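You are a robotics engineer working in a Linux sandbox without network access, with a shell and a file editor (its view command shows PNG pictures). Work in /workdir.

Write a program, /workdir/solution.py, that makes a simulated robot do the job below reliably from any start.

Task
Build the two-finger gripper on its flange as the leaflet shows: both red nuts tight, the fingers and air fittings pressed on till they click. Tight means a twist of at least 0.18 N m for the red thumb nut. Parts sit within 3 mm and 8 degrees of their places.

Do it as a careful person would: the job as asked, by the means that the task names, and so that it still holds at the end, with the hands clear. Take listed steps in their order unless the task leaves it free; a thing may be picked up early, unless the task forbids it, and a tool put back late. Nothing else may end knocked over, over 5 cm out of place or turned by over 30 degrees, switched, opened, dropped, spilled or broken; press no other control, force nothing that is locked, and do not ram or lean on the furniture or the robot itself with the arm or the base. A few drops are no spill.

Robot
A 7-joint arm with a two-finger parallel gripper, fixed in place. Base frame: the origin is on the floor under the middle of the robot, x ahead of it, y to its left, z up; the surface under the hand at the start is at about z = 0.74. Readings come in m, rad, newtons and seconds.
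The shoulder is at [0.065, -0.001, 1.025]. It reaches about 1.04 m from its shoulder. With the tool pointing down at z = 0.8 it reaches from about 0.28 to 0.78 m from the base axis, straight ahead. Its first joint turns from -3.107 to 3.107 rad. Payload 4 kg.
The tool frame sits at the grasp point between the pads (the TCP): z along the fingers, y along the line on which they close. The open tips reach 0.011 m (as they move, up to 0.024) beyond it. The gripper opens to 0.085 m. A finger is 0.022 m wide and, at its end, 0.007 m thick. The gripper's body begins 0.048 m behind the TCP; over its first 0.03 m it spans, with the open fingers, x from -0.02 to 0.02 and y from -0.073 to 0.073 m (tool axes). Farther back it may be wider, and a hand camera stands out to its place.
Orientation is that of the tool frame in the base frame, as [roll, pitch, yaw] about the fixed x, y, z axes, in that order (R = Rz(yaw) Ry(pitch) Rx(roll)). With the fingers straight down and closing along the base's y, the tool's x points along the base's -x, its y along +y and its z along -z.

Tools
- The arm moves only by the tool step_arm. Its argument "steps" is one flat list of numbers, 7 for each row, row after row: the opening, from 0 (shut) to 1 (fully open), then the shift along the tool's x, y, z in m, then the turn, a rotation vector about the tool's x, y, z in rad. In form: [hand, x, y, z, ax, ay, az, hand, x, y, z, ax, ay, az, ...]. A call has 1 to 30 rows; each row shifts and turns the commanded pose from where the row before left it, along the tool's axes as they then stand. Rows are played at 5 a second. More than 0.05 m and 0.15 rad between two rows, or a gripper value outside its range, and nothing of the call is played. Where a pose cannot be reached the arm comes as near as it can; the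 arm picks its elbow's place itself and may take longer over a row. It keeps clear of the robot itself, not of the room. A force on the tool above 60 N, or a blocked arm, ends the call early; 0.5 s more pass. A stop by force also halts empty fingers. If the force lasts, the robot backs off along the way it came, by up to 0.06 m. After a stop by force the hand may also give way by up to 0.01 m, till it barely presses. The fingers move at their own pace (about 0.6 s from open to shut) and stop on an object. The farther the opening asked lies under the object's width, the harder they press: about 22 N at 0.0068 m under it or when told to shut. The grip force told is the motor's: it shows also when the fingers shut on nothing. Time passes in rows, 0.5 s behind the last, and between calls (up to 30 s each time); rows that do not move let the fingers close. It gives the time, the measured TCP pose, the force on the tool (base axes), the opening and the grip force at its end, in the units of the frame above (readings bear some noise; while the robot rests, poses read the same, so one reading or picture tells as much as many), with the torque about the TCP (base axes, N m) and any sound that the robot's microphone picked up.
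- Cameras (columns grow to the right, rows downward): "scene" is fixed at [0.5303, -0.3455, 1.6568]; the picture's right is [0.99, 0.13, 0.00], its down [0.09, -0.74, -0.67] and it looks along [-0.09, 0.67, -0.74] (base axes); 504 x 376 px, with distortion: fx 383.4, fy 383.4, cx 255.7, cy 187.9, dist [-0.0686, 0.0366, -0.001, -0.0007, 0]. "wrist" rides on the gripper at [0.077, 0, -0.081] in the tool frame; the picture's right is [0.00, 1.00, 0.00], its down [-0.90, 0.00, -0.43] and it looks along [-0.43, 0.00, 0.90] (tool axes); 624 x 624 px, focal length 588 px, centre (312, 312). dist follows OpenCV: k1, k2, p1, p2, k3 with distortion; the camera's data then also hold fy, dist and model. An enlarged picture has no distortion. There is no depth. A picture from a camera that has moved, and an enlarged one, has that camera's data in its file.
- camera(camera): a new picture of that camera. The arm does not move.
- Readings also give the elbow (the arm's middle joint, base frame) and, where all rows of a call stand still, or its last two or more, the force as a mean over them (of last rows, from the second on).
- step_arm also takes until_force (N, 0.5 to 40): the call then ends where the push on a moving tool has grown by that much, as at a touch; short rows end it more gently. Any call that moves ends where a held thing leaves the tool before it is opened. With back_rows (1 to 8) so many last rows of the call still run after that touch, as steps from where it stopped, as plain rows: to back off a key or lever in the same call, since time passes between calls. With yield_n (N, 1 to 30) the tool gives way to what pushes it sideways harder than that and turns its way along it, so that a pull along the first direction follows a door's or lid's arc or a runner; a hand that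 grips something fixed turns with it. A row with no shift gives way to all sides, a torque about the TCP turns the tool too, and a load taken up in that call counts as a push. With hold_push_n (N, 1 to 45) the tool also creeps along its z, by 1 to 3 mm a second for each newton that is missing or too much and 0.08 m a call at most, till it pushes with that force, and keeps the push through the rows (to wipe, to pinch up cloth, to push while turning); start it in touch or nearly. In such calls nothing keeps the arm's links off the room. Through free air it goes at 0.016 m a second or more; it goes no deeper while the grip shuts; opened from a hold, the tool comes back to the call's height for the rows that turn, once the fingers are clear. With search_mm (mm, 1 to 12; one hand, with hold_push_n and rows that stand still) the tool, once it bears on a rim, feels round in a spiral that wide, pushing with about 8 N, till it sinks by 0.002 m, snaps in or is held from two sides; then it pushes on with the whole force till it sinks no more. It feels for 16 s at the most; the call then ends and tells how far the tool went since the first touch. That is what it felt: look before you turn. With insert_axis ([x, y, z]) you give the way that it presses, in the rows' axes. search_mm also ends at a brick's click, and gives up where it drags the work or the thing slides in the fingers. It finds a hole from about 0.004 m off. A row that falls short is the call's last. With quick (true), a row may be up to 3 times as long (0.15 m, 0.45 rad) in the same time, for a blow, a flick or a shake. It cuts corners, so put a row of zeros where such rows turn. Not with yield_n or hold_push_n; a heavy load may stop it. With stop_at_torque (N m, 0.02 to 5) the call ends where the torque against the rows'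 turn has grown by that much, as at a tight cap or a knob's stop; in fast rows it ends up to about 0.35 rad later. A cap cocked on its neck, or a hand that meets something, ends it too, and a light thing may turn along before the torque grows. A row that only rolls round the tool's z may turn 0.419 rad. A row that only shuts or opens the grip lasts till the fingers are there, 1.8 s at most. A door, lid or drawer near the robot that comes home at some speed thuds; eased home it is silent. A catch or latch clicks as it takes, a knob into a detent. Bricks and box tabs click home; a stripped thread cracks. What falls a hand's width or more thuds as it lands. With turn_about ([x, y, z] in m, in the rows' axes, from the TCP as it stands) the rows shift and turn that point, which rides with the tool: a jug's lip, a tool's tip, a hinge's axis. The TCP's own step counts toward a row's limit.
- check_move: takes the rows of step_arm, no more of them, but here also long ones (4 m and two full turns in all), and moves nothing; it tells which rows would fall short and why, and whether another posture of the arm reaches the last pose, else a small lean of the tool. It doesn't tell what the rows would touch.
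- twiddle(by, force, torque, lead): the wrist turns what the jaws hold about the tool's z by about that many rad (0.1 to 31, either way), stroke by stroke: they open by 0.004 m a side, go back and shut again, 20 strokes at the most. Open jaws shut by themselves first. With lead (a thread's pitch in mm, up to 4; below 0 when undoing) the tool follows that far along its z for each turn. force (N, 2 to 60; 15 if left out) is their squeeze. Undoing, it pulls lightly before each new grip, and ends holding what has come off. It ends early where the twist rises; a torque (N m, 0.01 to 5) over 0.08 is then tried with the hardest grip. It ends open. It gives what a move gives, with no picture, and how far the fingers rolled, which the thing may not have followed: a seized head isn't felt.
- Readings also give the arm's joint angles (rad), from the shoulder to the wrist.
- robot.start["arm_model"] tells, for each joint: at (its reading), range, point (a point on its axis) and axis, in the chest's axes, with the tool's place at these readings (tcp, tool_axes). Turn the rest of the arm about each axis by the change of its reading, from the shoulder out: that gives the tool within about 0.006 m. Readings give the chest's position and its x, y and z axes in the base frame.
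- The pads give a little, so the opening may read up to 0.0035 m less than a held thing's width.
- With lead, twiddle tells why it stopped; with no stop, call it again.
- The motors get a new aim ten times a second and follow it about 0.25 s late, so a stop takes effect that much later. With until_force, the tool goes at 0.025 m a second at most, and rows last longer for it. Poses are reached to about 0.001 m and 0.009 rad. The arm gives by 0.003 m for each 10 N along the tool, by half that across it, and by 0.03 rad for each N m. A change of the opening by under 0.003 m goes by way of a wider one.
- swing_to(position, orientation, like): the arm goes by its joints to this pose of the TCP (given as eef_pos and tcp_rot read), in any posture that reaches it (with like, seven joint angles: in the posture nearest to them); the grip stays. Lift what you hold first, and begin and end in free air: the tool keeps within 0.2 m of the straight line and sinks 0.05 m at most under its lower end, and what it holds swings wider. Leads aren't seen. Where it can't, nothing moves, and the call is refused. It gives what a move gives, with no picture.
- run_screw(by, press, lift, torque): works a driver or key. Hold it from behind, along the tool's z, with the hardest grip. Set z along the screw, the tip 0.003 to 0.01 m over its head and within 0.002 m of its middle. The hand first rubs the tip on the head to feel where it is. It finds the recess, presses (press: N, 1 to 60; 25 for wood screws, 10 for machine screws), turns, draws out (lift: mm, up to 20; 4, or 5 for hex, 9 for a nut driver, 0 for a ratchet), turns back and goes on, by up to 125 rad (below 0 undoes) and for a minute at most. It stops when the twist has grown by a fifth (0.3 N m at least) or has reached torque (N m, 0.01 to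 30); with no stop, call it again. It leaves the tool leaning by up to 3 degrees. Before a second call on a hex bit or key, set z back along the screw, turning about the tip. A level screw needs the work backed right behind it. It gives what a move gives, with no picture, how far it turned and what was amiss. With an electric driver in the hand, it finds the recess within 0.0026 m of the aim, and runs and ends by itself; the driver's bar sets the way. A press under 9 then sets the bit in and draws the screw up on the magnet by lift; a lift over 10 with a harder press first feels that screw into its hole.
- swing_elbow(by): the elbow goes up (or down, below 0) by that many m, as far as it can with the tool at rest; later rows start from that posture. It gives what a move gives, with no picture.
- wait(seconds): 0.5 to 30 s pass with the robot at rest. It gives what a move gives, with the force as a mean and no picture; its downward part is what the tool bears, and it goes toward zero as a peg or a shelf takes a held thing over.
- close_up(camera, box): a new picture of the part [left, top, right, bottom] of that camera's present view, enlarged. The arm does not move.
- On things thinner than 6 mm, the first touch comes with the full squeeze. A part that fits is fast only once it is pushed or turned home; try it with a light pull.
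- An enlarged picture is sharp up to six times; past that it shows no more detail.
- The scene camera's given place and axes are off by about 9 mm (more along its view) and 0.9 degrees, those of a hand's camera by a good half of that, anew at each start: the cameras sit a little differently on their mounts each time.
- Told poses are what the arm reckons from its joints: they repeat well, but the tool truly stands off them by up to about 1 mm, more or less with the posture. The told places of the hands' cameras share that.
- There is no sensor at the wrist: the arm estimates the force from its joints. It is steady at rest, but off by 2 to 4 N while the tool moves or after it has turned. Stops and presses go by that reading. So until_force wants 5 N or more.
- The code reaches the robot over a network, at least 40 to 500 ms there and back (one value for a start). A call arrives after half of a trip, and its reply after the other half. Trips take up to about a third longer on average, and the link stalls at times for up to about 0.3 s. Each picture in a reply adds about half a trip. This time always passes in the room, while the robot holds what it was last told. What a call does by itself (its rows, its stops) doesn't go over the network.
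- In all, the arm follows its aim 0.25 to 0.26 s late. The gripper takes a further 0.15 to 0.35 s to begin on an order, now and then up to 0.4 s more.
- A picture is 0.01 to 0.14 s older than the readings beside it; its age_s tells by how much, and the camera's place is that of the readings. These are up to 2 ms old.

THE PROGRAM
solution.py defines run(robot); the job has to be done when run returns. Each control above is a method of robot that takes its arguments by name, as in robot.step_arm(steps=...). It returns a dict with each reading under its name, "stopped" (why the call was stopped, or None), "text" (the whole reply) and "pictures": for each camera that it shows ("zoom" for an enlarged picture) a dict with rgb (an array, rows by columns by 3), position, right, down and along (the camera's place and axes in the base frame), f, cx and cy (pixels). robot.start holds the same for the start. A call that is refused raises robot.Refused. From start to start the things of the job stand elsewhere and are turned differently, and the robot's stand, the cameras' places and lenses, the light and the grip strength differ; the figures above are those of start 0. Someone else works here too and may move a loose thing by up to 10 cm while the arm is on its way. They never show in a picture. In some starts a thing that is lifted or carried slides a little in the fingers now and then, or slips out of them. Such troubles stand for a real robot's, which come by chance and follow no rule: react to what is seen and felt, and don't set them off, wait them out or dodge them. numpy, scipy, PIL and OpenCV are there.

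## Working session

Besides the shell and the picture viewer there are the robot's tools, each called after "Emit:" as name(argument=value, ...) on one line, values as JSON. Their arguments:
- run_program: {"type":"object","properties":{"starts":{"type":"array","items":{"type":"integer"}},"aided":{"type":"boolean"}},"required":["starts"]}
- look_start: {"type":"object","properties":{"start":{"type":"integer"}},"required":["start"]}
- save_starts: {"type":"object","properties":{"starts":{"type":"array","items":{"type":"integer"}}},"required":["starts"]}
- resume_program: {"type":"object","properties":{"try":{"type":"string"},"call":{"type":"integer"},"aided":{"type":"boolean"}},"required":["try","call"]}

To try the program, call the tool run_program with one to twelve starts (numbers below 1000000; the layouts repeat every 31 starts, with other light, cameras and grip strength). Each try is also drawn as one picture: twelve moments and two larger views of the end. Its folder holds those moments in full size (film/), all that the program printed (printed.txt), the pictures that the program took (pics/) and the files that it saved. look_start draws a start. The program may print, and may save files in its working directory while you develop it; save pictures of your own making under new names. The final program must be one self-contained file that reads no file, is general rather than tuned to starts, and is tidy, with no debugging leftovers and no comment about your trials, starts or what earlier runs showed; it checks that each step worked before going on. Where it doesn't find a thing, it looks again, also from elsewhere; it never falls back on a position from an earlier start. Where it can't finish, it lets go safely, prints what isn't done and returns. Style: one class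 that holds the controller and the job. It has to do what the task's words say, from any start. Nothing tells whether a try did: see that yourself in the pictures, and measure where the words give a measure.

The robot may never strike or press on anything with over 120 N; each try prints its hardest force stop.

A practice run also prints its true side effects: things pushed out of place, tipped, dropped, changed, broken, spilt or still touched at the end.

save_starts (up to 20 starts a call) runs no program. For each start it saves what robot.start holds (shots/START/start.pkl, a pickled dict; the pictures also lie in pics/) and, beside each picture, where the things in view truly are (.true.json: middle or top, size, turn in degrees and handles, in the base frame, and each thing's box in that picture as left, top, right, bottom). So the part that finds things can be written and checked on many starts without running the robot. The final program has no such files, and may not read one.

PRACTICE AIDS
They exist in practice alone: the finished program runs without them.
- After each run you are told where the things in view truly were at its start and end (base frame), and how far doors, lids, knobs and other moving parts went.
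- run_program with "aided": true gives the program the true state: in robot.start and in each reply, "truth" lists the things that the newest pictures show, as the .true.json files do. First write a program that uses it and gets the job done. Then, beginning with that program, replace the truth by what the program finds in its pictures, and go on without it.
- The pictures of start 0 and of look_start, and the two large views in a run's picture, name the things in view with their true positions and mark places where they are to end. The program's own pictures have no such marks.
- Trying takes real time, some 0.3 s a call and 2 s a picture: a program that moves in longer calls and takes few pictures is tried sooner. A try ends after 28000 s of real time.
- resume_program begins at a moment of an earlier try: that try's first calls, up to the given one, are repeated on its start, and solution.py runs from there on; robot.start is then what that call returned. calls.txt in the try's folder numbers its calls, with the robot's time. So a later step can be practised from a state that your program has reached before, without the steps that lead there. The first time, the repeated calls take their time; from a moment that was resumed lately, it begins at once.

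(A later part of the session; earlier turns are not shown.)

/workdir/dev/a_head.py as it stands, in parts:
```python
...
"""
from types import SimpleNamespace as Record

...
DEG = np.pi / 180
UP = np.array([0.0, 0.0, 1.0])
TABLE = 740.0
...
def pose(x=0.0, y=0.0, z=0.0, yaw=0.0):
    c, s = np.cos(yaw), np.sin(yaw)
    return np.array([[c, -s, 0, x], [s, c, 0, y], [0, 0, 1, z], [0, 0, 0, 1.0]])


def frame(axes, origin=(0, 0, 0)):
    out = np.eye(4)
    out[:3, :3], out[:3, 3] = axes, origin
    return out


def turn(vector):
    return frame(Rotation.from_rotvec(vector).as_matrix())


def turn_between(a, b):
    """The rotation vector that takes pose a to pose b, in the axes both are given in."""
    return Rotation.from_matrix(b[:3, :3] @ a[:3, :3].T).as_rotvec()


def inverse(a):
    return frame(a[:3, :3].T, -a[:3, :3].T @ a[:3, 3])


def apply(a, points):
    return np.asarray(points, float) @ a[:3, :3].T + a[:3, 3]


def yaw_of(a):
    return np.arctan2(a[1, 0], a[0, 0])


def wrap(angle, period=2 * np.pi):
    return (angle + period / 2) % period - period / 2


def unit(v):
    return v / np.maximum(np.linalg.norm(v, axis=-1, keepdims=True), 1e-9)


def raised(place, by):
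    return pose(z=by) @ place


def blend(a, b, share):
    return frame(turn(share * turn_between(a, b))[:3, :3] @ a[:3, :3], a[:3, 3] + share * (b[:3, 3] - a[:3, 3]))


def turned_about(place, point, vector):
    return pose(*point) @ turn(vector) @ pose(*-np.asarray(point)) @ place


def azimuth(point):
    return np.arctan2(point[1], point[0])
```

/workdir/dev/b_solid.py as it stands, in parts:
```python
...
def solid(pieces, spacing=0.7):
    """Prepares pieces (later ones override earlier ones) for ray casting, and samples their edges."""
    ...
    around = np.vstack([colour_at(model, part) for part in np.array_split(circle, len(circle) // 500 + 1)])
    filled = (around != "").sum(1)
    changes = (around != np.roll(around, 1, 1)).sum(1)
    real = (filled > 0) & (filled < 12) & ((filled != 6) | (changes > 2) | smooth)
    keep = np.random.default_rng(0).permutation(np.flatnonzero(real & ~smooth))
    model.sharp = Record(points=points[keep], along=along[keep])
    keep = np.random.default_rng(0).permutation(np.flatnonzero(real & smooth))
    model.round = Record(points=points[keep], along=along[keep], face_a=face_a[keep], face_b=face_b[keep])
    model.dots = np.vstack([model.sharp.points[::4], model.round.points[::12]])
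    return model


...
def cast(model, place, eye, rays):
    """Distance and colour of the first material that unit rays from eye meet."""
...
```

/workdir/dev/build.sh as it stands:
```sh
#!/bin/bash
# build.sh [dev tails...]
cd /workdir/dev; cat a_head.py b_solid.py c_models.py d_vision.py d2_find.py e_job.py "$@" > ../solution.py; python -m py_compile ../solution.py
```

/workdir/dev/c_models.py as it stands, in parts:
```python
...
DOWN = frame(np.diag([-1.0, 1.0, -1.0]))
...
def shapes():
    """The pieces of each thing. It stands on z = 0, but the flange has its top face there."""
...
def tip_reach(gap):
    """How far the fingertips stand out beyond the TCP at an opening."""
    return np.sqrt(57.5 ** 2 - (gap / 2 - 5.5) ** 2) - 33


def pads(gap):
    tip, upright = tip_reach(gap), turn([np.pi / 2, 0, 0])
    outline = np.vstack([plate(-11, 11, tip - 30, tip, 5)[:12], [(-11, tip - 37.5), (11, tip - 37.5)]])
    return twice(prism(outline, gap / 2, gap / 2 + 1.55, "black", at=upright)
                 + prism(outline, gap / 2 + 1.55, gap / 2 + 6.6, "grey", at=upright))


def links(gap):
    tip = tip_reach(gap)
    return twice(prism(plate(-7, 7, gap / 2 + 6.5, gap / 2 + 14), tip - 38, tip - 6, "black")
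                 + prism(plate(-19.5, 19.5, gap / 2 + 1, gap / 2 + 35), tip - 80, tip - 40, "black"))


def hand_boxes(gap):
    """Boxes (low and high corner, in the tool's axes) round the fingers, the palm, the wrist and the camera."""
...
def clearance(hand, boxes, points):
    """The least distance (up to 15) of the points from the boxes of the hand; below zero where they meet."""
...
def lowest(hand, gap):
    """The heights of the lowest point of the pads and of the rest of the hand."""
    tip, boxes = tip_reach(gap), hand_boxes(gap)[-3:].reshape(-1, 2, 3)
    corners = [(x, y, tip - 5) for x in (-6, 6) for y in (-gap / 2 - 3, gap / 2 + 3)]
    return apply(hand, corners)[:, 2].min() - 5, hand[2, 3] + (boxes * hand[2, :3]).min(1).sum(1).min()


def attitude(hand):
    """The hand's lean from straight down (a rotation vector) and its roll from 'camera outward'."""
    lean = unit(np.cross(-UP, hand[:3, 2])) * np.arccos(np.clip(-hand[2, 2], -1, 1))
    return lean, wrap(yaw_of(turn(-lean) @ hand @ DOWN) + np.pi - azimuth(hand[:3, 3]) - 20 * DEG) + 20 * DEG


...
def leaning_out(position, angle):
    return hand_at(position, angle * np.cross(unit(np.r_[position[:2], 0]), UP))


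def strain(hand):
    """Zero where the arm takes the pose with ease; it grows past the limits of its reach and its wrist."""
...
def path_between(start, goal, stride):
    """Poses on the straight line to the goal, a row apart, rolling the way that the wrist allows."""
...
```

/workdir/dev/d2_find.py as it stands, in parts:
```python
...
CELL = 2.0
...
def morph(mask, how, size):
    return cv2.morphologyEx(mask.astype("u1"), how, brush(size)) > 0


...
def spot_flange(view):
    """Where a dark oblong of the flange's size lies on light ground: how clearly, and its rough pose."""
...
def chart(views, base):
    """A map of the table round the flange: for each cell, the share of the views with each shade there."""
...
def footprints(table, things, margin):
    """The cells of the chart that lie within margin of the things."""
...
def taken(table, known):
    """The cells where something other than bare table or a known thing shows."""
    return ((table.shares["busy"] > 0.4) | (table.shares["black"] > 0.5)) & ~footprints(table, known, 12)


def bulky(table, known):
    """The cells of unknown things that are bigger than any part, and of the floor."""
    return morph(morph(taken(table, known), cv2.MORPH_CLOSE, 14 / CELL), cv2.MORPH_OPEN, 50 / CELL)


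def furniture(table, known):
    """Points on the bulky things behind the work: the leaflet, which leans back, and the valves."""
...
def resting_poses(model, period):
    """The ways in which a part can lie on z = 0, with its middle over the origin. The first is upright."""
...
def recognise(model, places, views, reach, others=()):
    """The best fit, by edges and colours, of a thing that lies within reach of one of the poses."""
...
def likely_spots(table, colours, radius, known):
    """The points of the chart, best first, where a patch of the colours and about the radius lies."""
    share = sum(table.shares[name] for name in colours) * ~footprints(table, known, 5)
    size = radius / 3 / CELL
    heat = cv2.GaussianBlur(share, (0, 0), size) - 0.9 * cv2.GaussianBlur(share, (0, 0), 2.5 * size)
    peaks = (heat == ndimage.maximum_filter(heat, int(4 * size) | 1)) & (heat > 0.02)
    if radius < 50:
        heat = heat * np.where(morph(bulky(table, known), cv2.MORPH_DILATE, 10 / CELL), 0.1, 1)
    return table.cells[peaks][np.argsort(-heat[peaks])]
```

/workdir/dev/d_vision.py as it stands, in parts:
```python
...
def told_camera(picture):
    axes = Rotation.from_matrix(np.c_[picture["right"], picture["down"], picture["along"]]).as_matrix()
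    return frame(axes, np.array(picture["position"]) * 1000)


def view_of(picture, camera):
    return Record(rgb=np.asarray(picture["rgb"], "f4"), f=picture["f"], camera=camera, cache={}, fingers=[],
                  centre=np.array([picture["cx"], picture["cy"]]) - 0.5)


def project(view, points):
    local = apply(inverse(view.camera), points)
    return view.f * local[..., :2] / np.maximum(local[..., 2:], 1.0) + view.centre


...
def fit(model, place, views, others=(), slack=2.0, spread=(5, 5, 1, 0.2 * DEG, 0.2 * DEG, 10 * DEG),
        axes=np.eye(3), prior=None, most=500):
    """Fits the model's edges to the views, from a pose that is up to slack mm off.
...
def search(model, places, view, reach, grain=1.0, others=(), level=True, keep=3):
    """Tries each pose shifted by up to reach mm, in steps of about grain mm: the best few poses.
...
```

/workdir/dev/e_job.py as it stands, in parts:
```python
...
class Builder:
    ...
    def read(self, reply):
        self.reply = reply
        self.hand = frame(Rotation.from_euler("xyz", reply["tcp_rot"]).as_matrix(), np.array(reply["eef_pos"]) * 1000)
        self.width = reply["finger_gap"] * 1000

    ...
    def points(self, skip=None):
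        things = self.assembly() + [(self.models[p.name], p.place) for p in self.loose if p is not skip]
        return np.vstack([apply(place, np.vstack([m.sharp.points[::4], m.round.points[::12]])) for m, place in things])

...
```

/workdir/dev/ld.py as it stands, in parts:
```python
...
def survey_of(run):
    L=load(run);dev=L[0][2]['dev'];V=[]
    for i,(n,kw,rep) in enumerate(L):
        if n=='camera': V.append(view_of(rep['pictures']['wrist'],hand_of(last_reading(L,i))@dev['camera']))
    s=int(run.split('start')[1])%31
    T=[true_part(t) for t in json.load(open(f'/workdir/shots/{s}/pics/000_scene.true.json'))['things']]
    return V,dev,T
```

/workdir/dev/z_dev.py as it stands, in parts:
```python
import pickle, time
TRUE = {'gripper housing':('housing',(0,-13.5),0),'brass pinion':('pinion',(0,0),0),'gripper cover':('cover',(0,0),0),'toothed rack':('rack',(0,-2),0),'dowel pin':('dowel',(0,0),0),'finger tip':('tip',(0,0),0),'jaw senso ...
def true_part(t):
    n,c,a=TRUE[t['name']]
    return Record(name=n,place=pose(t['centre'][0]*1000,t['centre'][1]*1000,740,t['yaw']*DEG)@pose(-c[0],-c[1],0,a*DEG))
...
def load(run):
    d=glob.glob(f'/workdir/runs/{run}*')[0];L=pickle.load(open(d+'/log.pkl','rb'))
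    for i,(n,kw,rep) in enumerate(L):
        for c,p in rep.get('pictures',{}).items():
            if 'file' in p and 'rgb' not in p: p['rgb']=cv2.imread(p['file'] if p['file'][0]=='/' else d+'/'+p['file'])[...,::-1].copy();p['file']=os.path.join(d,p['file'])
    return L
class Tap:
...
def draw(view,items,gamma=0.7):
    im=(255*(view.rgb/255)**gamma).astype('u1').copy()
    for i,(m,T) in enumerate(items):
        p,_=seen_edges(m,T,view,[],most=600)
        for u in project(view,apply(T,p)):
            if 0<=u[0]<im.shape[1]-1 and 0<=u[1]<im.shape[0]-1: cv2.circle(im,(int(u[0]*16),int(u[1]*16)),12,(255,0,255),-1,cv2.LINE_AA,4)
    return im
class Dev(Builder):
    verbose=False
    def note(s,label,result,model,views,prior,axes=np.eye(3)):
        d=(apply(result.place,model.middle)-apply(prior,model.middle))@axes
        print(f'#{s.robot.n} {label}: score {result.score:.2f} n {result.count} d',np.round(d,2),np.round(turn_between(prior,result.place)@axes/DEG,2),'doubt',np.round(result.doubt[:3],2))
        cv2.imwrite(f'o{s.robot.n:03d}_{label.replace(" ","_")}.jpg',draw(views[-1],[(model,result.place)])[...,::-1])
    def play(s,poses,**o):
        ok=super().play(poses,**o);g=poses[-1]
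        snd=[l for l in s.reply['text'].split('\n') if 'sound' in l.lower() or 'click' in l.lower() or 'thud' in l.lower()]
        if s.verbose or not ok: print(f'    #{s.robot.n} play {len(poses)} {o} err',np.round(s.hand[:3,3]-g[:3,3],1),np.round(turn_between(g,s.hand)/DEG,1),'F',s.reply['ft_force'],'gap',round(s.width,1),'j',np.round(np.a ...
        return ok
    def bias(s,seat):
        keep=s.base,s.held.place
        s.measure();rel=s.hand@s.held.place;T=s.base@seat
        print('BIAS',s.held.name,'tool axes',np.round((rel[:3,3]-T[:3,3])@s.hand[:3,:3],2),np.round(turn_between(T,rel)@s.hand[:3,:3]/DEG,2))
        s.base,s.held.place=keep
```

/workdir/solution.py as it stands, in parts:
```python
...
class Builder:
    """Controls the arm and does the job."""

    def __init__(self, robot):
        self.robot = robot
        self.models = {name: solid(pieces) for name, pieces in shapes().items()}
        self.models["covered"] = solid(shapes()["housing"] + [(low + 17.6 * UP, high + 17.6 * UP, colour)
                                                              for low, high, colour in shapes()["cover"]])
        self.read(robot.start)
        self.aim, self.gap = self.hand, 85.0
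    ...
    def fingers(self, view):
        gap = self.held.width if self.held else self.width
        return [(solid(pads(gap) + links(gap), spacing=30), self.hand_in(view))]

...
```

View /tmp/m0.png

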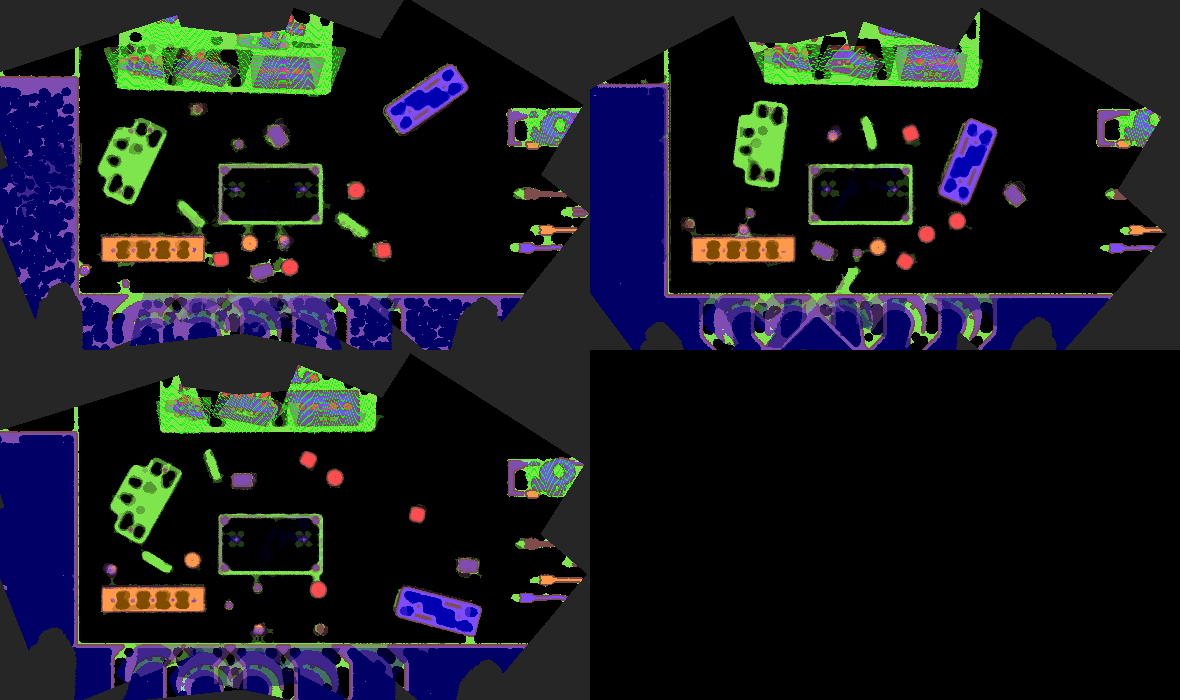

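View /tmp/m4.png

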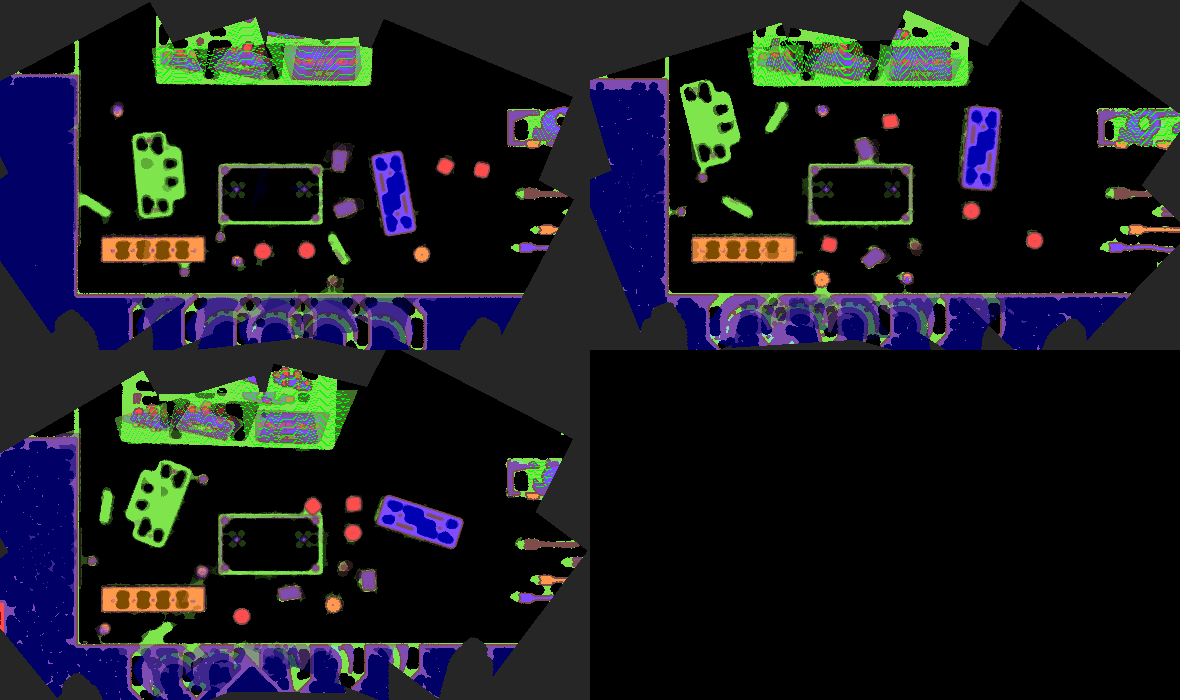

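```bash
cd /workdir/dev; cat > /tmp/q.py <<'E'
exec(open('/workdir/dev/ld.py').read())
L=pickle.load(open('/workdir/runs/014_start1/log.pkl','rb'))
for i,(n,kw,rep) in enumerate(L):
    if n=='twiddle': print(i,kw,{k:v for k,v in rep.items() if k not in ('pictures','text','truth','chest axes','chest position','joint angles','elbow','tcp_rot')},'\n   ',rep['text'].split('\n')[-1][:300])
print(set(str(rep.get('heard')) for n,kw,rep in L), set(str(rep.get('stopped'))[:90] for n,kw,rep in L))
for s in range(16):
    T=[true_part(t) for t in json.load(open(f'/workdir/shots/{s}/pics/000_scene.true.json'))['things']]
    print(s,[(p.name,round(np.hypot(*p.place[:2,3])),round(wrap(yaw_of(p.place)-azimuth(p.place[:3,3]),np.pi)/DEG)) for p in T if np.hypot(*p.place[:2,3])>745 or np.hypot(*p.place[:2,3])<360], 'az',round(min(azimuth(p.place[:3,3]) for p in T)/DEG),round(max(azimuth(p.place[:3,3]) for p in T)/DEG))
E
python /tmp/q.py
```

```text
169 {'by': 31, 'force': 15, 'torque': 0.25, 'lead': 1} {'stopped': None, 't': 356.8, 'eef_pos': [0.413, 0.3167, 0.8163], 'ft_force': [-3.7, 0.6, 1.2], 'mean force': [-3.26, 0.65, 1.07], 'ft_torque': [0.1, -0.6, 0.03], 'finger_gap': 0.0383, 'finger_force': 0.0, 'fingers rolled': 13.963, 'strokes': 5} 
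    strokes: 5
170 {'by': 31, 'force': 15, 'torque': 0.25, 'lead': 1} {'stopped': None, 't': 416.3, 'eef_pos': [0.4128, 0.317, 0.8141], 'ft_force': [-4.0, -0.7, 2.2], 'mean force': [-3.87, -0.55, 1.95], 'ft_torque': [0.31, -0.87, -0.35], 'finger_gap': 0.0383, 'finger_force': 0.1, 'fingers rolled': 12.566, 'strokes': 5} 
    strokes: 5
171 {'by': 31, 'force': 15, 'torque': 0.25, 'lead': 1} {'stopped': 'the twist at the wrist rose to the torque asked for', 't': 483.0, 'eef_pos': [0.413, 0.3174, 0.8122], 'ft_force': [4.0, -0.8, -0.2], 'mean force': [3.82, -0.85, -0.22], 'ft_torque': [0.08, 0.62, -0.12], 'finger_gap': 0.0383, 'finger_force': 0.0, 'fingers rolled': 11.449, 'strokes': 6} 
    stopped: the twist at the wrist rose to the torque asked for
191 {'by': 31, 'force': 15, 'torque': 0.25, 'lead': 1} {'stopped': None, 't': 577.5, 'eef_pos': [0.3167, 0.4126, 0.8161], 'ft_force': [-2.2, 0.4, -0.7], 'mean force': [-2.26, 0.3, -0.52], 'ft_torque': [0.29, 0.11, 0.02], 'finger_gap': 0.0383, 'finger_force': 0.1, 'fingers rolled': 16.755, 'strokes': 6} 
    strokes: 6
192 {'by': 31, 'force': 15, 'torque': 0.25, 'lead': 1} {'stopped': None, 't': 649.4, 'eef_pos': [0.3168, 0.4127, 0.8135], 'ft_force': [-1.7, 1.8, 1.0], 'mean force': [-1.61, 1.6, 0.99], 'ft_torque': [0.04, -0.1, -0.08], 'finger_gap': 0.0383, 'finger_force': 0.0, 'fingers rolled': 15.708, 'strokes': 6} 
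    strokes: 6
193 {'by': 31, 'force': 15, 'torque': 0.25, 'lead': 1} {'stopped': 'the twist at the wrist rose to the torque asked for', 't': 689.6, 'eef_pos': [0.3169, 0.4132, 0.814], 'ft_force': [3.5, 1.1, 1.3], 'mean force': [3.7, 1.12, 1.4], 'ft_torque': [-0.12, 0.78, -0.03], 'finger_gap': 0.0383, 'finger_force': 0.0, 'fingers rolled': 5.62, 'strokes': 4} 
    stopped: the twist at the wrist rose to the torque asked for
{'None', 'snap', 'pop'} {'None', 'stopped in row 13: the force on the tool changed by as much as was asked; the commanded po', 'the twist at the wrist rose to the torque asked for', 'stopped in row 12: the force on the tool changed by as much as was asked; the commanded po', 'stopped in row 8: the force on the tool changed by as much as was asked; the commanded pos', 'stopped in row 7: the force on the tool changed by as much as was asked; the commanded pos', 'stopped in row 9: the force on the tool changed by as much as was asked; the commanded pos', 'stopped in row 17: the force on the tool changed by as much as was asked; the commanded po', 'stopped in row 11: the force on the tool changed by as much as was asked; the commanded po', 'stopped in row 15: the force on the tool changed by as much as was asked; the commanded po'}
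0 [('cover', 899, -28), ('sensor', 778, -75)] az 12 76
1 [] az 8 86
2 [('rack', 333, -31)] az 11 78
3 [('rack', 768, 18), ('tip', 796, -15), ('tip', 774, 18), ('finger', 745, 33), ('nut', 775, 55)] az 2 66
4 [('tip', 754, 16), ('fitting', 851, -88)] az -30 34
5 [] az 1 71
6 [] az 16 89
7 [('fitting', 758, 70)] az 16 89
8 [('cover', 784, 17), ('tip', 756, 64), ('finger', 759, 23)] az 6 67
9 [('fitting', 769, -82)] az 5 66Traceback (most recent call last):
  File "/tmp/q.py", line 7, in <module>
    T=[true_part(t) for t in json.load(open(f'/workdir/shots/{s}/pics/000_scene.true.json'))['things']]
       ~~~~~~~~~^^^
  File "<string>", line 6, in true_part
KeyError: 'parts block'
```

```bash
cd /workdir/dev; cat > /tmp/q.py <<'E'
exec(open('/workdir/dev/ld.py').read())
for s in range(9,16):
    J=json.load(open(f'/workdir/shots/{s}/pics/000_scene.true.json'))['things']
    T=[true_part(t) for t in J if t['name'] in TRUE]
    print(s,len(T),[t for t in J if t['name'] not in TRUE],[(p.name,np.round(p.place[:2,3]),round(np.hypot(*p.place[:2,3])),round(wrap(yaw_of(p.place)-azimuth(p.place[:3,3]),np.pi)/DEG)) for p in T if np.hypot(*p.place[:2,3])>745 or np.hypot(*p.place[:2,3])<360], 'az',round(min(azimuth(p.place[:3,3]) for p in T)/DEG),round(max(azimuth(p.place[:3,3]) for p in T)/DEG))
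L=pickle.load(open('/workdir/runs/014_start1/log.pkl','rb'))
print([rep['text'] for n,kw,rep in L if rep.get('heard')=='snap'][0])
print(L[0][2]['arm_model'])
E
python /tmp/q.py
```

```text
9 16 [] [('fitting', array([364., 677.]), 769, -82)] az 5 66
10 15 [{'name': 'parts block', 'centre': [0.256, 0.376, 0.747], 'size': [0.2, 0.044, 0.014], 'yaw': -45.0, 'tilt': 0, 'foot_top_z': [0.74, 0.754], 'box': [192, 128, 229, 174]}] [('pinion', array([714., 278.]), 766, 83), ('finger', array([681., 351.]), 766, -81)] az -3 51
11 16 [] [('pinion', array([786., 337.]), 855, 18), ('cover', array([850., 235.]), 882, -39), ('tip', array([697., 293.]), 756, -23), ('nut', array([766., 149.]), 780, 74), ('fitting', array([649., 468.]), 800, 73)] az 7 64
12 16 [] [('tip', array([231., 263.]), 350, -77)] az 13 83
13 16 [] [('cover', array([781., 240.]), 817, -69), ('dowel', array([555., 565.]), 792, -32), ('tip', array([825., 347.]), 895, 11), ('nut', array([665., 403.]), 778, -9)] az 8 55
14 16 [] [] az 1 87
15 16 [] [('cover', array([847., 263.]), 887, -74), ('rack', array([559., 501.]), 751, -49), ('tip', array([713., 342.]), 791, -57), ('finger', array([666., 359.]), 757, -85)] az 4 73
t: 727.9
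eef_pos: [0.3832, 0.3483, 0.8287]
tcp_rot: [-3.142, -0.003, 2.358]
ft_force: [-0.4, -0.8, 4.1]
ft_torque: [-0.01, -0.09, 0.11]
finger_gap: 0.016
finger_force: 29.1
joint angles: [0.532, 0.7, -0.449, 1.702, 0.382, 0.829, 1.21]
elbow: [0.295, 0.131, 1.3482]
joints allow a turn about the tool's z of: [5.585, -2.443]
chest position: [-0.0001, -0.0002, 1.0249]
chest axes: [[1.0, 0.0, 0.0001], [0.0, 1.0, 0.0001], [-0.0001, -0.0001, 1.0]]
heard: snap
{'at': [-0.27297, 0.34051, -0.8889, 1.53746, 0.26599, 1.39068, 2.50682], 'range': [[-3.05433, 3.05433], [-2.19911, 2.19911], [-3.05433, 3.05433], [0.03491, 2.53073], [-3.05433, 3.05433], [-2.04204, 2.04204], [-3.05433, 3.05433]], 'point': [[0.06, 0.0, -0.1284], [0.0585, -0.0052, 0.0], [0.1245, -0.0303, 0.1983], [0.1887, -0.0441, 0.3983], [0.3503, 0.0828, 0.3626], [0.4341, 0.1448, 0.3437], [0.434, 0.1451, 0.1762]], 'axis': [[0.0, 0.0, 1.0], [0.2696, 0.963, 0.0], [-0.3216, 0.09, -0.9426], [-0.5348, 0.8042, 0.2593], [-0.7917, -0.5841, 0.1789], [-0.5936, 0.8047, 0.0007], [0.0002, -0.0007, 1.0]], 'slides': [False, False, False, False, False, False, False], 'tcp': [0.4339, 0.1452, 0.0342], 'tool_axes': [[-1.0, -0.0008, 0.0002], [-0.0008, 1.0, 0.0007], [-0.0002, 0.0007, -1.0]]}
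```

```bash
cd /workdir/dev; python - <<'E'
import re
s=open('b_solid.py').read()
s=s.replace("""    model.dots = np.vstack([model.sharp.points[::4], model.round.points[::12]])
""","""    (x0, y0, _), (x1, y1, _) = corners.min(0), corners.max(0)
    rays = unit(np.mgrid[x0:x1:6 * spacing, y0:y1:6 * spacing, -2000:-1999].reshape(3, -1).T)
    tops = 2000 * UP + rays * np.minimum(cast(model, pose(), 2000 * UP, rays)[0], 1e4)[:, None]
    model.dots = np.vstack([model.sharp.points[::4], model.round.points[::12], tops[tops[:, 2] > -100]])
""")
open('b_solid.py','w').write(s)
s=open('d2_find.py').read()
s=s.replace("""        heat = heat * np.where(morph(bulky(table, known), cv2.MORPH_DILATE, 10 / CELL), 0.1, 1)
""","""        heat = heat * np.where(morph(bulky(table, known), cv2.MORPH_ERODE, 14 / CELL), 0.1, 1)
""")
open('d2_find.py','w').write(s)
E
export OMP_NUM_THREADS=1; (python t9.py 015_start0 015_start2 015_start3 > /tmp/a.txt 2>&1 &  python t9.py 015_start4 015_start5 015_start6 > /tmp/b.txt 2>&1; wait); cat /tmp/a.txt /tmp/b.txt | grep -E "fitting|rack|dowel|finger|Err|line"; python - <<'E'
import pickle
L=pickle.load(open('/workdir/runs/014_start1/log.pkl','rb'))
print([rep['stopped'] for n,kw,rep in L if rep.get('stopped')][0])
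print([list(rep) for n,kw,rep in L if n=='camera'][0],[rep['pictures'] for n,kw,rep in L if n=='camera'][0])
E
```

```text
   fitting  [3] 0.81 e0.3/4 [4] 0.76 e1.0/1 | false [0] 0.32  t0.7
   finger   [2] 0.90 e0.6/-0 [1] 0.85 e0.6/-1 | false [3] 0.40  t1.0
   dowel    [1] 0.81 e1.3/-5 [2] 0.77 e0.3/-2 | false [0] 0.14  t0.1
   rack     [2] 0.92 e1.0/-1 [0] 0.92 e1.2/0 | false [3] 0.63  t1.5
   fitting  [3] 0.73 e0.1/-3 [4] 0.73 e0.7/-2 | false [0] 0.33  t0.4
   finger   [0] 0.88 e1.0/0 [1] 0.84 e0.4/-0 | false [6] 0.41  t1.2
   dowel    [0] 0.77 e0.2/-2 [2] 0.74 e0.4/-4 | false [4] 0.30  t0.2
   rack     [2] 0.87 e0.8/0 [3] 0.77 e1.3/8 | false [1] 0.60  t1.0
   fitting  [4] 0.76 e1.1/-3 [3] 0.71 e1.0/-5 | false [0] 0.31  t0.5
   finger   [1] 0.84 e0.7/-0 [2] 0.81 e1.6/1 | false [3] 0.31  t1.3
   dowel    [1] 0.79 e0.7/-6 [0] 0.74 e1.1/5 | false [3] 0.36  t0.2
   rack     [0] 0.91 e1.5/-1 [1] 0.83 e1.1/0 | false [5] 0.43  t1.3
   fitting  [3] 0.80 e0.5/-1 [4] 0.77 e0.4/7 | false [1] 0.33  t0.5
   finger   [0] 0.85 e0.4/-0 [1] 0.84 e0.4/-0 | false [2] 0.28  t1.4
   dowel    [0] 0.86 e0.3/7 [1] 0.76 e0.6/-6 | false [3] 0.31  t0.6
   rack     [1] 0.93 e0.4/-0 [0] 0.92 e0.9/-1 | false [2] 0.45  t1.4
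   fitting  [4] 0.80 e0.4/-4 [5] 0.76 e0.4/1 | false [3] 0.36  t0.3
   finger   [0] 0.90 e0.5/1 [1] 0.87 e0.5/-1 | false [2] 0.39  t1.1
   dowel    [0] 0.80 e0.7/5 [1] 0.79 e0.6/-4 | false [5] 0.20  t0.4
   rack     [1] 0.96 e0.3/-1 [2] 0.89 e0.6/0 | false [0] 0.56  t1.4
   fitting  [2] 0.80 e0.9/1 [3] 0.73 e0.2/-2 | false [0] 0.32  t0.5
   finger   [2] 0.88 e1.0/-0 [1] 0.84 e0.7/0 | false [4] 0.46  t1.0
   dowel    [3] 0.77 e0.7/3 [4] 0.72 e0.4/5 | false [1] 0.54  t0.2
   rack     [0] 0.88 e1.3/-1 [1] 0.86 e0.5/-0 | false [2] 0.66  t1.2
stopped in row 7: the force on the tool changed by as much as was asked; the commanded pose now lies on the row's line, as far along as the tool got
['stopped', 'text', 'taken', 'truth', 'pictures'] {'wrist': {'position': array([ 0.4989, -0.0441,  1.1474]), 'right': array([-8.340e-02, -9.965e-01, -9.000e-04]), 'down': array([-0.9964,  0.0834,  0.013 ]), 'along': array([-0.0129,  0.002 , -0.9999]), 'f': 588.0, 'cx': 312.0, 'cy': 312.0, 'age_s': 0.044, 'file': '/workdir/runs/011_start1/p002.png'}}
```

```bash
cd /workdir/dev; cat > e_job.py <<'E'


# ---------------------------------------------------------------- the job

def kind(colours, period, every, *pinches, drop=0.0):
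    """A kind of part: its colours, its symmetry, and how it is held.

    A pinch is the point between the fingertips (x, y, z), the turn of the hand on the part and the width
    there; it repeats every so many degrees. The part is let go drop mm above its seat.
    """
    return Record(colours=colours.split(), period=period, every=every, pinches=pinches, drop=drop)


PARTS = {
    "housing": kind("steel", 360, 180, (0, -39.7, 14, 0, 32.5)),
    "cover": kind("blue", 180, 180, *[(x, 0, 6.2, 0, 58) for x in (0, 15, -15, 30, -30)]),
    "nut": kind("red", 15, 15, (0, 0, 11, 0, 25.4)),
    "tip": kind("orange", 90, 90, (0, 0, 11, 0, 20)),
    "pinion": kind("brass", 30, 30, (0, 0, 10.5, 15, 26.5), drop=6.3),
    "sensor": kind("green", 15, 15, (0, 0, 28.5, 0, 13)),
    "fitting": kind("blue brass", 60, 15, (0, 0, 15.5, 0, 16)),
    "finger": kind("black", 360, 90, (0, 0, 27, 0, 15.9)),
    "dowel": kind("black", 15, 15, (0, 0, 15.5, 0, 10), drop=1.6),
    "rack": kind("steel", 360, 180, (20, 0, 18, 0, 8), (0, 0, 6.5, 90, 60)),
}


def step_of(name, x, y, z, yaw, entry, host=None):
    """A step of the leaflet: the seat on the flange, how far above it the part first meets
    the others, and the earlier step whose part it has to match."""
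    return Record(name=name, seat=pose(x, y, z, yaw * DEG), entry=entry, host=host)


LEAFLET = [
    step_of("housing", 0, 0, 0, 0, 34),
    step_of("pinion", 0, 0, 5.9, 0, 11.7),
    step_of("rack", 6, 18.8, 5.9, 0, 11.7, host=1),
    step_of("rack", -6, -18.8, 5.9, 180, 11.7, host=1),
    step_of("dowel", 42, 0, 5.6, 0, 12),
    step_of("dowel", -42, 0, 5.6, 0, 12),
    step_of("cover", 0, 0, 17.6, 0, 17.8),
    step_of("nut", 68, 0, 25.1, 0, 8.9),
    step_of("nut", -68, 0, 25.1, 0, 8.9),
    step_of("finger", 26, 0, 26.4, 0, 9, host=2),
    step_of("finger", -26, 0, 26.4, 180, 9, host=3),
    step_of("tip", 26, 0, 63.7, 0, 11.7, host=9),
    step_of("tip", -26, 0, 63.7, 0, 11.7, host=10),
    step_of("fitting", 34, -43, 9.7, 90, 7.9),
    step_of("fitting", -34, -43, 9.7, 90, 7.9),
    step_of("sensor", 0, -43, 5.6, 0, 12),
]

# The points, in the flange's axes, that the hand camera looks at to see the whole work area.
SURVEY = [(0, 90), (-160, 90), (-320, 90), (-320, -90), (-160, -90), (0, -90), (170, -90), (340, -90), (340, 90), (170, 90)]
PITCH_RADIUS = 12.0


class Builder:
    """Controls the arm and does the job."""

    def __init__(self, robot):
        self.robot = robot
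        pieces = shapes()
        pieces["covered"] = pieces["housing"] + [(low + 17.6 * UP, high + 17.6 * UP, colour)
                                                 for low, high, colour in pieces["cover"]]
        self.models = {name: solid(some) for name, some in pieces.items()}
        self.rests = {name: resting_poses(self.models[name], PARTS[name].period) for name in PARTS}
        self.read(robot.start)
        self.aim, self.gap = self.hand, 85.0
        self.camera = inverse(self.hand) @ told_camera(robot.start["pictures"]["wrist"])
        self.base = self.table = self.held = None
        self.built, self.loose, self.furniture = [], [], np.zeros((0, 3))
        self.clicked = False

    # ----- moving

    def read(self, reply):
        self.reply = reply
        self.hand = frame(Rotation.from_euler("xyz", reply["tcp_rot"]).as_matrix(), np.array(reply["eef_pos"]) * 1000)
        self.width = reply["finger_gap"] * 1000
        if "snap" in str(reply.get("heard")) or "pop" in str(reply.get("heard")):
            self.clicked = str(reply["heard"]).rfind("snap") > str(reply["heard"]).rfind("pop")

    def play(self, poses, **options):
        """Takes the hand through the poses, a row for each. True if it ended at a touch that was asked for."""
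        for first in range(0, len(poses), 30):
            path, rows = [self.aim] + poses[first:first + 30], []
            for before, after in zip(path, path[1:]):
                step = inverse(before) @ after
                rows += [self.gap / 85, *step[:3, 3] / 1000, *turn_between(np.eye(4), step)]
            self.read(self.robot.step_arm(steps=[float(v) for v in rows], **options))
            stop = self.reply["stopped"]
            if stop and "as was asked" not in stop:
                self.aim = self.hand
                raise RuntimeError(stop)
            self.aim = path[-1] if not stop else min(
                (blend(a, b, t) for a, b in zip(path, path[1:]) for t in np.linspace(0, 1, 6)),
                key=lambda p: np.linalg.norm(p[:3, 3] - self.hand[:3, 3]))
            if self.held and self.width < self.held.width / 2:
                raise RuntimeError("it slipped out of the fingers")
            if stop:
                return True
        return False

    def move(self, *goals, stride=40.0):
        """Moves through free air in straight lines, and comes to rest."""
        poses = [self.aim]
        for goal in goals:
            poses += path_between(poses[-1], goal, stride)
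        self.play(poses[1:] + poses[-1:] * 2)
        far = np.linalg.norm(self.hand[:3, 3] - self.aim[:3, 3]) > 2.5
        self.aim = blend(self.aim, self.hand, 1.0 if far else 0.6)

    def feel(self, goal, stride=1.0, force=8.0):
        """Moves towards the goal until the push has grown by force. True if it has."""
        return self.play(path_between(self.aim, goal, stride), until_force=force)

    def grip(self, gap):
        self.gap = float(np.clip(gap, 0, 85))
        self.play([self.aim])

    def spare_elbow(self, goal):
        """Swings the elbow, where need be, so that it stays clear of the mast on the robot's stand."""
        joints = np.array(self.reply["joint angles"])
        swivel = joints[2] - np.array([0, 0.26 * (attitude(goal)[1] - attitude(self.aim)[1])])
        limit = 1.3 * (62 * DEG - max(azimuth(self.aim[:3, 3]), azimuth(goal[:3, 3])))
        change = min(max(0, -80 * DEG - swivel.min()), limit - swivel.max())
        if abs(change) > 3 * DEG:
            joints[[0, 2]] += (change + np.sign(change) * 5 * DEG) / 0.6
            try:
                self.read(self.robot.swing_to(position=(self.aim[:3, 3] / 1000).tolist(), like=joints.tolist(),
                                              orientation=Rotation.from_matrix(self.aim[:3, :3]).as_euler("xyz").tolist()))
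            except self.robot.Refused:
                self.read(self.robot.swing_elbow(by=0.03))

    def outline(self, gap):
        """Boxes round the hand and what it holds."""
        if not self.held:
            return hand_boxes(gap)
        corners = apply(self.held.place, self.models[self.held.name].hull)
        return np.vstack([hand_boxes(self.held.width), np.r_[corners.min(0), corners.max(0)]])

    def travel(self, goal):
        """Goes up, across above everything that stands on the table, and down to the goal."""
        boxes, points = self.outline(self.gap), self.obstacles()
        hanging = max(-(boxes.reshape(-1, 2, 3) * end[2, :3]).min(1).sum(1).min() for end in (self.aim, goal))
        for height in TABLE + hanging + np.arange(60, 300, 15):
            up, over = (raised(end, max(0, height - end[2, 3])) for end in (self.aim, goal))
            if all(clearance(hand, boxes, points) > 10 for hand in path_between(up, over, 15)):
                break
        if np.linalg.norm(goal[:2, 3] - self.aim[:2, 3]) < 15 and np.linalg.norm(turn_between(self.aim, goal)) < 0.15:
            return self.move(goal, stride=20)
        self.move(up, stride=25)
        self.spare_elbow(goal)
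        self.move(over, goal)

    def clear_above(self, hand, least=60):
        """The first pose, at least so far above this one, in which the open hand is well clear."""
        points = self.obstacles()
        return raised(hand, next((by for by in range(least, 150, 10)
                                  if clearance(raised(hand, by), hand_boxes(85), points) > 8), 150))

    # ----- looking

    def look(self):
        view = view_of(self.robot.camera(camera="wrist")["pictures"]["wrist"], self.hand @ self.camera)
        view.fingers = [(solid(pads(self.width) + links(self.width), spacing=30), self.hand)]
        return view

    def closer(self, view, points):
        """The view and, if the points fill little of it, an enlarged picture of them."""
        pixels = np.clip(project(view, points), 0, 623)
        half = int(max(np.ptp(pixels, axis=0).max() / 2 + 16, 52))
        if half > 240:
            return [view]
        u, v = np.clip((pixels.min(0) + pixels.max(0)) / 2, half, 624 - half).astype(int).tolist()
        reply = self.robot.close_up(camera="wrist", box=[u - half, v - half, u + half, v + half])
        zoom = view_of(reply["pictures"]["zoom"], view.camera)
        zoom.fingers = view.fingers
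        return [view, zoom]

    def look_at(self, target, distance=400.0):
        """A view of the target from above, and from a distance that keeps the hand over the leaflet."""
        hands = []
        for tilt in *range(25, 70, 5), 20, 15, 10:
            hand = leaning_out(target, tilt * DEG)
            hand = pose(*target - apply(hand @ self.camera, distance * UP)) @ hand
            hands.append(raised(hand, max(0, TABLE + distance - 110 - hand[2, 3])))
        self.gap = 85.0
        self.travel(min(hands, key=strain))
        return self.look()

    def calibrate(self, view):
        """Finds how the camera truly sits on the hand, from where it sees the pads. True if that is clear."""
        model, spread, view.fingers = solid(pads(self.width)), (5, 5, 5, DEG, DEG, DEG), []
        tries = search(model, [pose(*depth * view.camera[:3, 2]) @ self.hand for depth in range(-30, 31, 3)],
                       view, 15, 0.7, level=False)
        best = max((fit(model, place, [view], spread=spread) for place in tries), key=lambda r: r.score)
        corners = apply(best.place, model.hull)
        zooms = [self.closer(view, corners[side * model.hull[:, 1] > 0])[-1] for side in (1, -1)]
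        best = fit(model, best.place, [view] + zooms, spread=spread)
        if best.score > 0.7:
            self.camera = inverse(best.place) @ view.camera
        return best.score > 0.7

    def find_flange(self):
        """Finds the flange roughly, in the scene picture or else from the hand, then closely."""
        picture = self.robot.close_up(camera="scene", box=[0, 0, 504, 376])["pictures"]["zoom"]
        for angle in None, 40, 0, 80, -40:
            view = view_of(picture, told_camera(picture)) if angle is None else self.look_at(
                apply(pose(yaw=angle * DEG), (600, 0, TABLE)), 550)
            contrast, rough = spot_flange(view)
            if contrast < 0.5 or not any(self.calibrate(self.look_at(apply(rough, (x, 90, -16)))) for x in (0, 120, -120)):
                continue
            views = [self.look_at(apply(rough, (x, y, -16))) for x, y in ((-40, -60), (60, 40))]
            found = recognise(self.models["flange"], [rough @ pose(yaw=a * DEG) for a in range(-8, 9, 2)], views, 40)
            if found.score > 0.6:
                self.base = found.place
                return
        raise RuntimeError("the flange was not found")

    def survey(self, round_=0):
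        """Looks over the table for the parts; in later rounds from elsewhere, and for fallen parts too."""
        shift = 45 * np.array([np.cos(2.4 * round_), np.sin(2.4 * round_)]) * (round_ > 0)
        views = [self.look_at(apply(self.base, (*shift + spot, -16))) for spot in SURVEY]
        table, known, self.loose = chart(views, self.base), self.assembly(), []
        for name in "block", *PARTS:
            model, colours, period = self.models[name], ["brass"], 180
            wanted = sum(step.name == name for step in LEAFLET[len(self.built):]) or int(name == "block")
            if name in PARTS:
                colours, period = PARTS[name].colours, PARTS[name].period
            for rests in [[pose(*-model.middle[:2])], self.rests.get(name, [])[1:]][:2 if round_ else 1]:
                spots = likely_spots(table, colours, model.radius, known)[:wanted + 6 + 3 * round_] if wanted else []
                found = [recognise(model, [pose(*spot[:2], TABLE, yaw * DEG) @ rest for yaw in range(
                    0, period if rest[2, 2] > 0.99 else 360, 6 if model.radius > 50 else 15 if period == 15 else 10)],
                    views, 10 + model.radius / 3, known) for spot in spots for rest in rests]
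                for result in sorted(found, key=lambda r: -r.score):
                    middle = apply(result.place, model.middle)
                    twin = any(body is model and np.linalg.norm(apply(at, model.middle) - middle) < model.radius / 2
                               for body, at in known)
                    if wanted and result.score > 0.6 and not twin:
                        wanted -= 1
                        known.append((model, result.place))
                        self.loose.append(Record(name=name, place=result.place, score=result.score))
        table.free = table.seen & ~taken(table, known)
        self.table, self.furniture = table, furniture(table, known)

    def assembly(self, but=None):
        if self.base is None:
            return []
        return [(self.models["flange"], self.base)] + [(self.models[part.name], self.base @ part.place)
                                                       for part in self.built if part is not but]

    def things(self, but=None):
        return self.assembly() + [(self.models[part.name], part.place) for part in self.loose if part is not but]

    def obstacles(self, near=None, but=None):
        points = np.vstack([self.furniture] + [apply(place, model.dots) for model, place in self.things(but)])
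        return points if near is None else points[np.linalg.norm(points[:, :2] - near[:2], axis=1) < 200]

    def refit_base(self, view, others=()):
        """Fits the big parts of the assembly, which tell best where it is."""
        names = [part.name for part in self.built]
        model = self.models["covered" if "cover" in names else "housing" if names else "flange"]
        small = [thing for thing, name in zip(self.assembly()[1:], names) if name not in ("housing", "cover")]
        result = fit(model, self.base, [view], [*others, *small], slack=2, most=900,
                     spread=(0.7, 0.7, 0.3, 0.1 * DEG, 0.1 * DEG, 0.3 * DEG))
        self.note("base", result, model, [view], self.base)
        if result.score > 0.5:
            self.base = result.place

    def refit_built(self, part, views, others=(), spread=(0.5, 0.5, 2, DEG, DEG, 3 * DEG)):
        """Fits a part of the assembly; the pose that results is in the flange's axes."""
        spread = np.array(spread) * [1, 1, 1, 1, 1, 1 if PARTS[part.name].period > 15 else 0.01]
        result = fit(self.models[part.name], self.base @ part.place, views, [*others, *self.assembly(part)],
                     spread=spread, axes=self.base[:3, :3])
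        self.note("built " + part.name, result, self.models[part.name], views, self.base @ part.place, self.base[:3, :3])
        result.place = inverse(self.base) @ result.place
        return result

    def note(self, *a):
        pass

    # ----- planning

    def awkward(self, hand, gap, points, floor=TABLE):
        """How hard a pose of the hand among the points is; infinite if it cannot be taken."""
        if hand[2, 2] > -0.45 or strain(hand) or strain(raised(hand, 60)) or lowest(hand, gap)[1] < floor + 5:
            return np.inf
        room = clearance(hand, hand_boxes(gap), points)
        return max(0, 4 - room) ** 2 + abs(attitude(hand)[1]) / 4 if room > -0.5 else np.inf

    def holds(self, part):
        """The ways to take a part where it lies, the easiest first. place is the part's pose in the hand."""
        model, about = self.models[part.name], PARTS[part.name]
        near, own = self.obstacles(part.place[:3, 3], part), apply(part.place, model.dots)
        floor, found = apply(part.place, model.hull)[:, 2].min(), []
        for rank, (*point, first, width) in enumerate(about.pinches):
            for yaw, pitch in product(range(first, first + 360, about.every), range(-60, 61, 15)):
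                closing = (part.place @ pose(yaw=yaw * DEG))[:3, 1]
                if abs(closing[2]) > 0.14:
                    continue
                hand = (pose(*apply(part.place, point), azimuth(closing) - np.pi / 2) @ turn([0, pitch * DEG, 0])
                        @ pose(z=tip_reach(width) - 5) @ DOWN)
                hand = raised(hand, max(0, floor + 1.2 - lowest(hand, width)[0]))
                for gap, narrow in (width + 10, 0), (width + 5, 2):
                    cost = self.awkward(hand, gap, near, floor) + narrow + rank + abs(pitch) / 5
                    if cost < np.inf and clearance(hand, hand_boxes(gap), own) > 0:
                        found.append(Record(name=part.name, place=inverse(hand) @ part.place, point=point,
                                            width=width, gap=gap, cost=cost))
        return sorted(found, key=lambda hold: hold.cost)

    def seating_cost(self, hold, seat, entry, points):
        """How hard it is to put a part that is held so into the seat, with a free view of it."""
        hand = self.base @ raised(seat, PARTS[hold.name].drop) @ inverse(hold.place)
        lean = np.arccos(np.clip(-hold.place[2, 2], -1, 1)) / DEG
        if lean > 50 or hold.name == "nut" and (lean > 4 or np.hypot(*apply(hold.place, hold.point)[:2]) > 2):
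            return np.inf
        cost = self.awkward(hand, hold.width + 5, points)
        if cost < np.inf:
            eye, hull = raised(hand @ self.camera, entry + 12)[:3, 3], self.models[hold.name].hull[::8]
            sight = apply(self.base @ raised(seat, entry + 12), hull) - eye
            cost += 6 * sum((cast(body, at, eye, unit(sight))[0] < np.linalg.norm(sight, axis=1)).mean()
                            for body, at in self.assembly()[8:])
        return cost

    def plan_seating(self, holds, step):
        """The best of the holds for a step, with the seat turned to suit it, or None."""
        points, costs, best = self.obstacles(apply(self.base, step.seat[:3, 3])), {}, Record(cost=np.inf)
        for hold in takewhile(lambda hold: hold.cost < best.cost, holds):
            for spin in range(0, 360, PARTS[step.name].period):
                seat = step.seat @ pose(yaw=spin * DEG)
                key = tuple(np.round((seat @ inverse(hold.place))[:3] * [20, 20, 20, 1]).flat)
                if key not in costs:
                    costs[key] = self.seating_cost(hold, seat, step.entry, points)
                if hold.cost + costs[key] < best.cost:
                    best = Record(cost=hold.cost + costs[key], hold=hold, seat=seat)
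        return best if best.cost < np.inf else None

    def plan_parking(self, holds, upright):
        """The best of the holds to set a part down on free table in easy reach, more upright than it is, or None."""
        name, cells = holds[0].name, self.table.cells
        room = ndimage.distance_transform_edt(self.table.free & ~footprints(self.table, self.things(), 2)) * CELL
        merit = (np.minimum(room, self.models[name].radius + 55) - 0.02 * np.linalg.norm(cells - self.base[:3, 3], axis=2)
                 - np.maximum(0, np.abs(np.hypot(cells[..., 0], cells[..., 1]) - 580) - 90))
        for _ in range(4):
            spot = cells[np.unravel_index(merit.argmax(), merit.shape)]
            merit[np.linalg.norm(cells - spot, axis=2) < 60] = -np.inf
            points = self.obstacles(spot)
            for rest in sorted(self.rests[name], key=lambda rest: -rest[2, 2]):
                best = Record(cost=np.inf)
                for hold in takewhile(lambda hold: hold.cost < best.cost, holds if rest[2, 2] > min(upright + 0.3, 0.99) else []):
                    for yaw in range(0, 360, 30):
                        place = pose(*spot[:2], TABLE, yaw * DEG) @ rest
                        hand = place @ inverse(hold.place)
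                        cost = hold.cost + self.awkward(hand, hold.width + 10, points) if abs(hand[2, 1]) < 0.2 else np.inf
                        if cost < best.cost:
                            best = Record(cost=cost, hold=hold, seat=None, place=place)
                if best.cost < np.inf:
                    return best
        return None

    def plan(self, part, step):
        holds = self.holds(part)
        return holds and (self.plan_seating(holds, step) or self.plan_parking(holds, part.place[2, 2]))

    # ----- handling

    def inspect(self, part, view):
        """Updates the pose of a loose part from a close view. True if it lies about where it was thought to."""
        model, before = self.models[part.name], part.place
        middle, others = apply(before, model.middle), self.things(part)
        spins = [0] if PARTS[part.name].period == 15 and before[2, 2] > 0.99 else range(-9, 10, 3)
        found = recognise(model, [turned_about(before, middle, spin * DEG * UP) for spin in spins], [view], 12, others)
        if found.score < 0.5:
            self.note("lost " + part.name, found, model, [view], before)
            raise RuntimeError("it is not where it was seen")
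        views = self.closer(view, apply(found.place, model.hull))
        found = fit(model, found.place, views, others, spread=(2, 2, 0.3, 0.1 * DEG, 0.1 * DEG, 3 * DEG if len(spins) > 1 else 1e-3))
        self.note("loose " + part.name, found, model, views, before)
        part.place = found.place
        return np.linalg.norm(apply(part.place, model.middle) - middle) < 3 and np.linalg.norm(turn_between(before, part.place)) < 0.1

    def pick(self, part, hold):
        goal = part.place @ inverse(hold.place)
        self.gap = hold.gap
        self.move(raised(goal, self.aim[2, 3] - goal[2, 3]), raised(goal, 30))
        if self.feel(goal, stride=4, force=10) and self.hand[2, 3] > goal[2, 3] + 2:
            raise RuntimeError("the fingers met something on their way down")
        self.grip(0)
        if abs(self.width - hold.width) > 2.5:
            raise RuntimeError("the fingers did not close on it")
        shift = apply(inverse(self.hand) @ part.place, hold.point) - apply(hold.place, hold.point)
        hold.place = pose(shift[0], 0, shift[2]) @ hold.place
        self.held = hold
        self.loose = [other for other in self.loose if other is not part]
        self.move(raised(self.aim, 20), stride=10)

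    def release(self, room=5):
        name, place, width = self.held.name, self.hand @ self.held.place, self.held.width
        self.held = None
        self.grip(width + room)
        self.move(raised(self.aim, 20), self.clear_above(self.aim), stride=10)
        return Record(name=name, place=place, score=1.0)

    def measure(self):
        """Looks how the held part sits in the fingers, where it may have slid. Returns the view."""
        held, model, view = self.held, self.models[self.held.name], self.look()
        axes, place, others = self.hand[:3, :3], self.hand @ self.held.place, self.assembly()
        corners, pivot = apply(place, model.hull), apply(place, held.point)
        views = self.closer(view, np.vstack([corners + 4 * axes[:, 0], corners - 4 * axes[:, 0]]))
        spin = DEG if PARTS[held.name].period > 15 else 1e-3
        found = fit(model, place, views, others, spread=(1.5, 0.3, 0.5, 0.5 * DEG, 2 * DEG, spin), axes=axes)
        slid = []
        for depth in -6, -3, 0, 3, 6:
            places = [pose(*depth * view.camera[:3, 2]) @ turned_about(place, pivot, tilt * DEG * axes[:, 1]) for tilt in range(-30, 31, 5)]
            for start in search(model, places, views[-1], 8, 0.5, level=False, keep=1):
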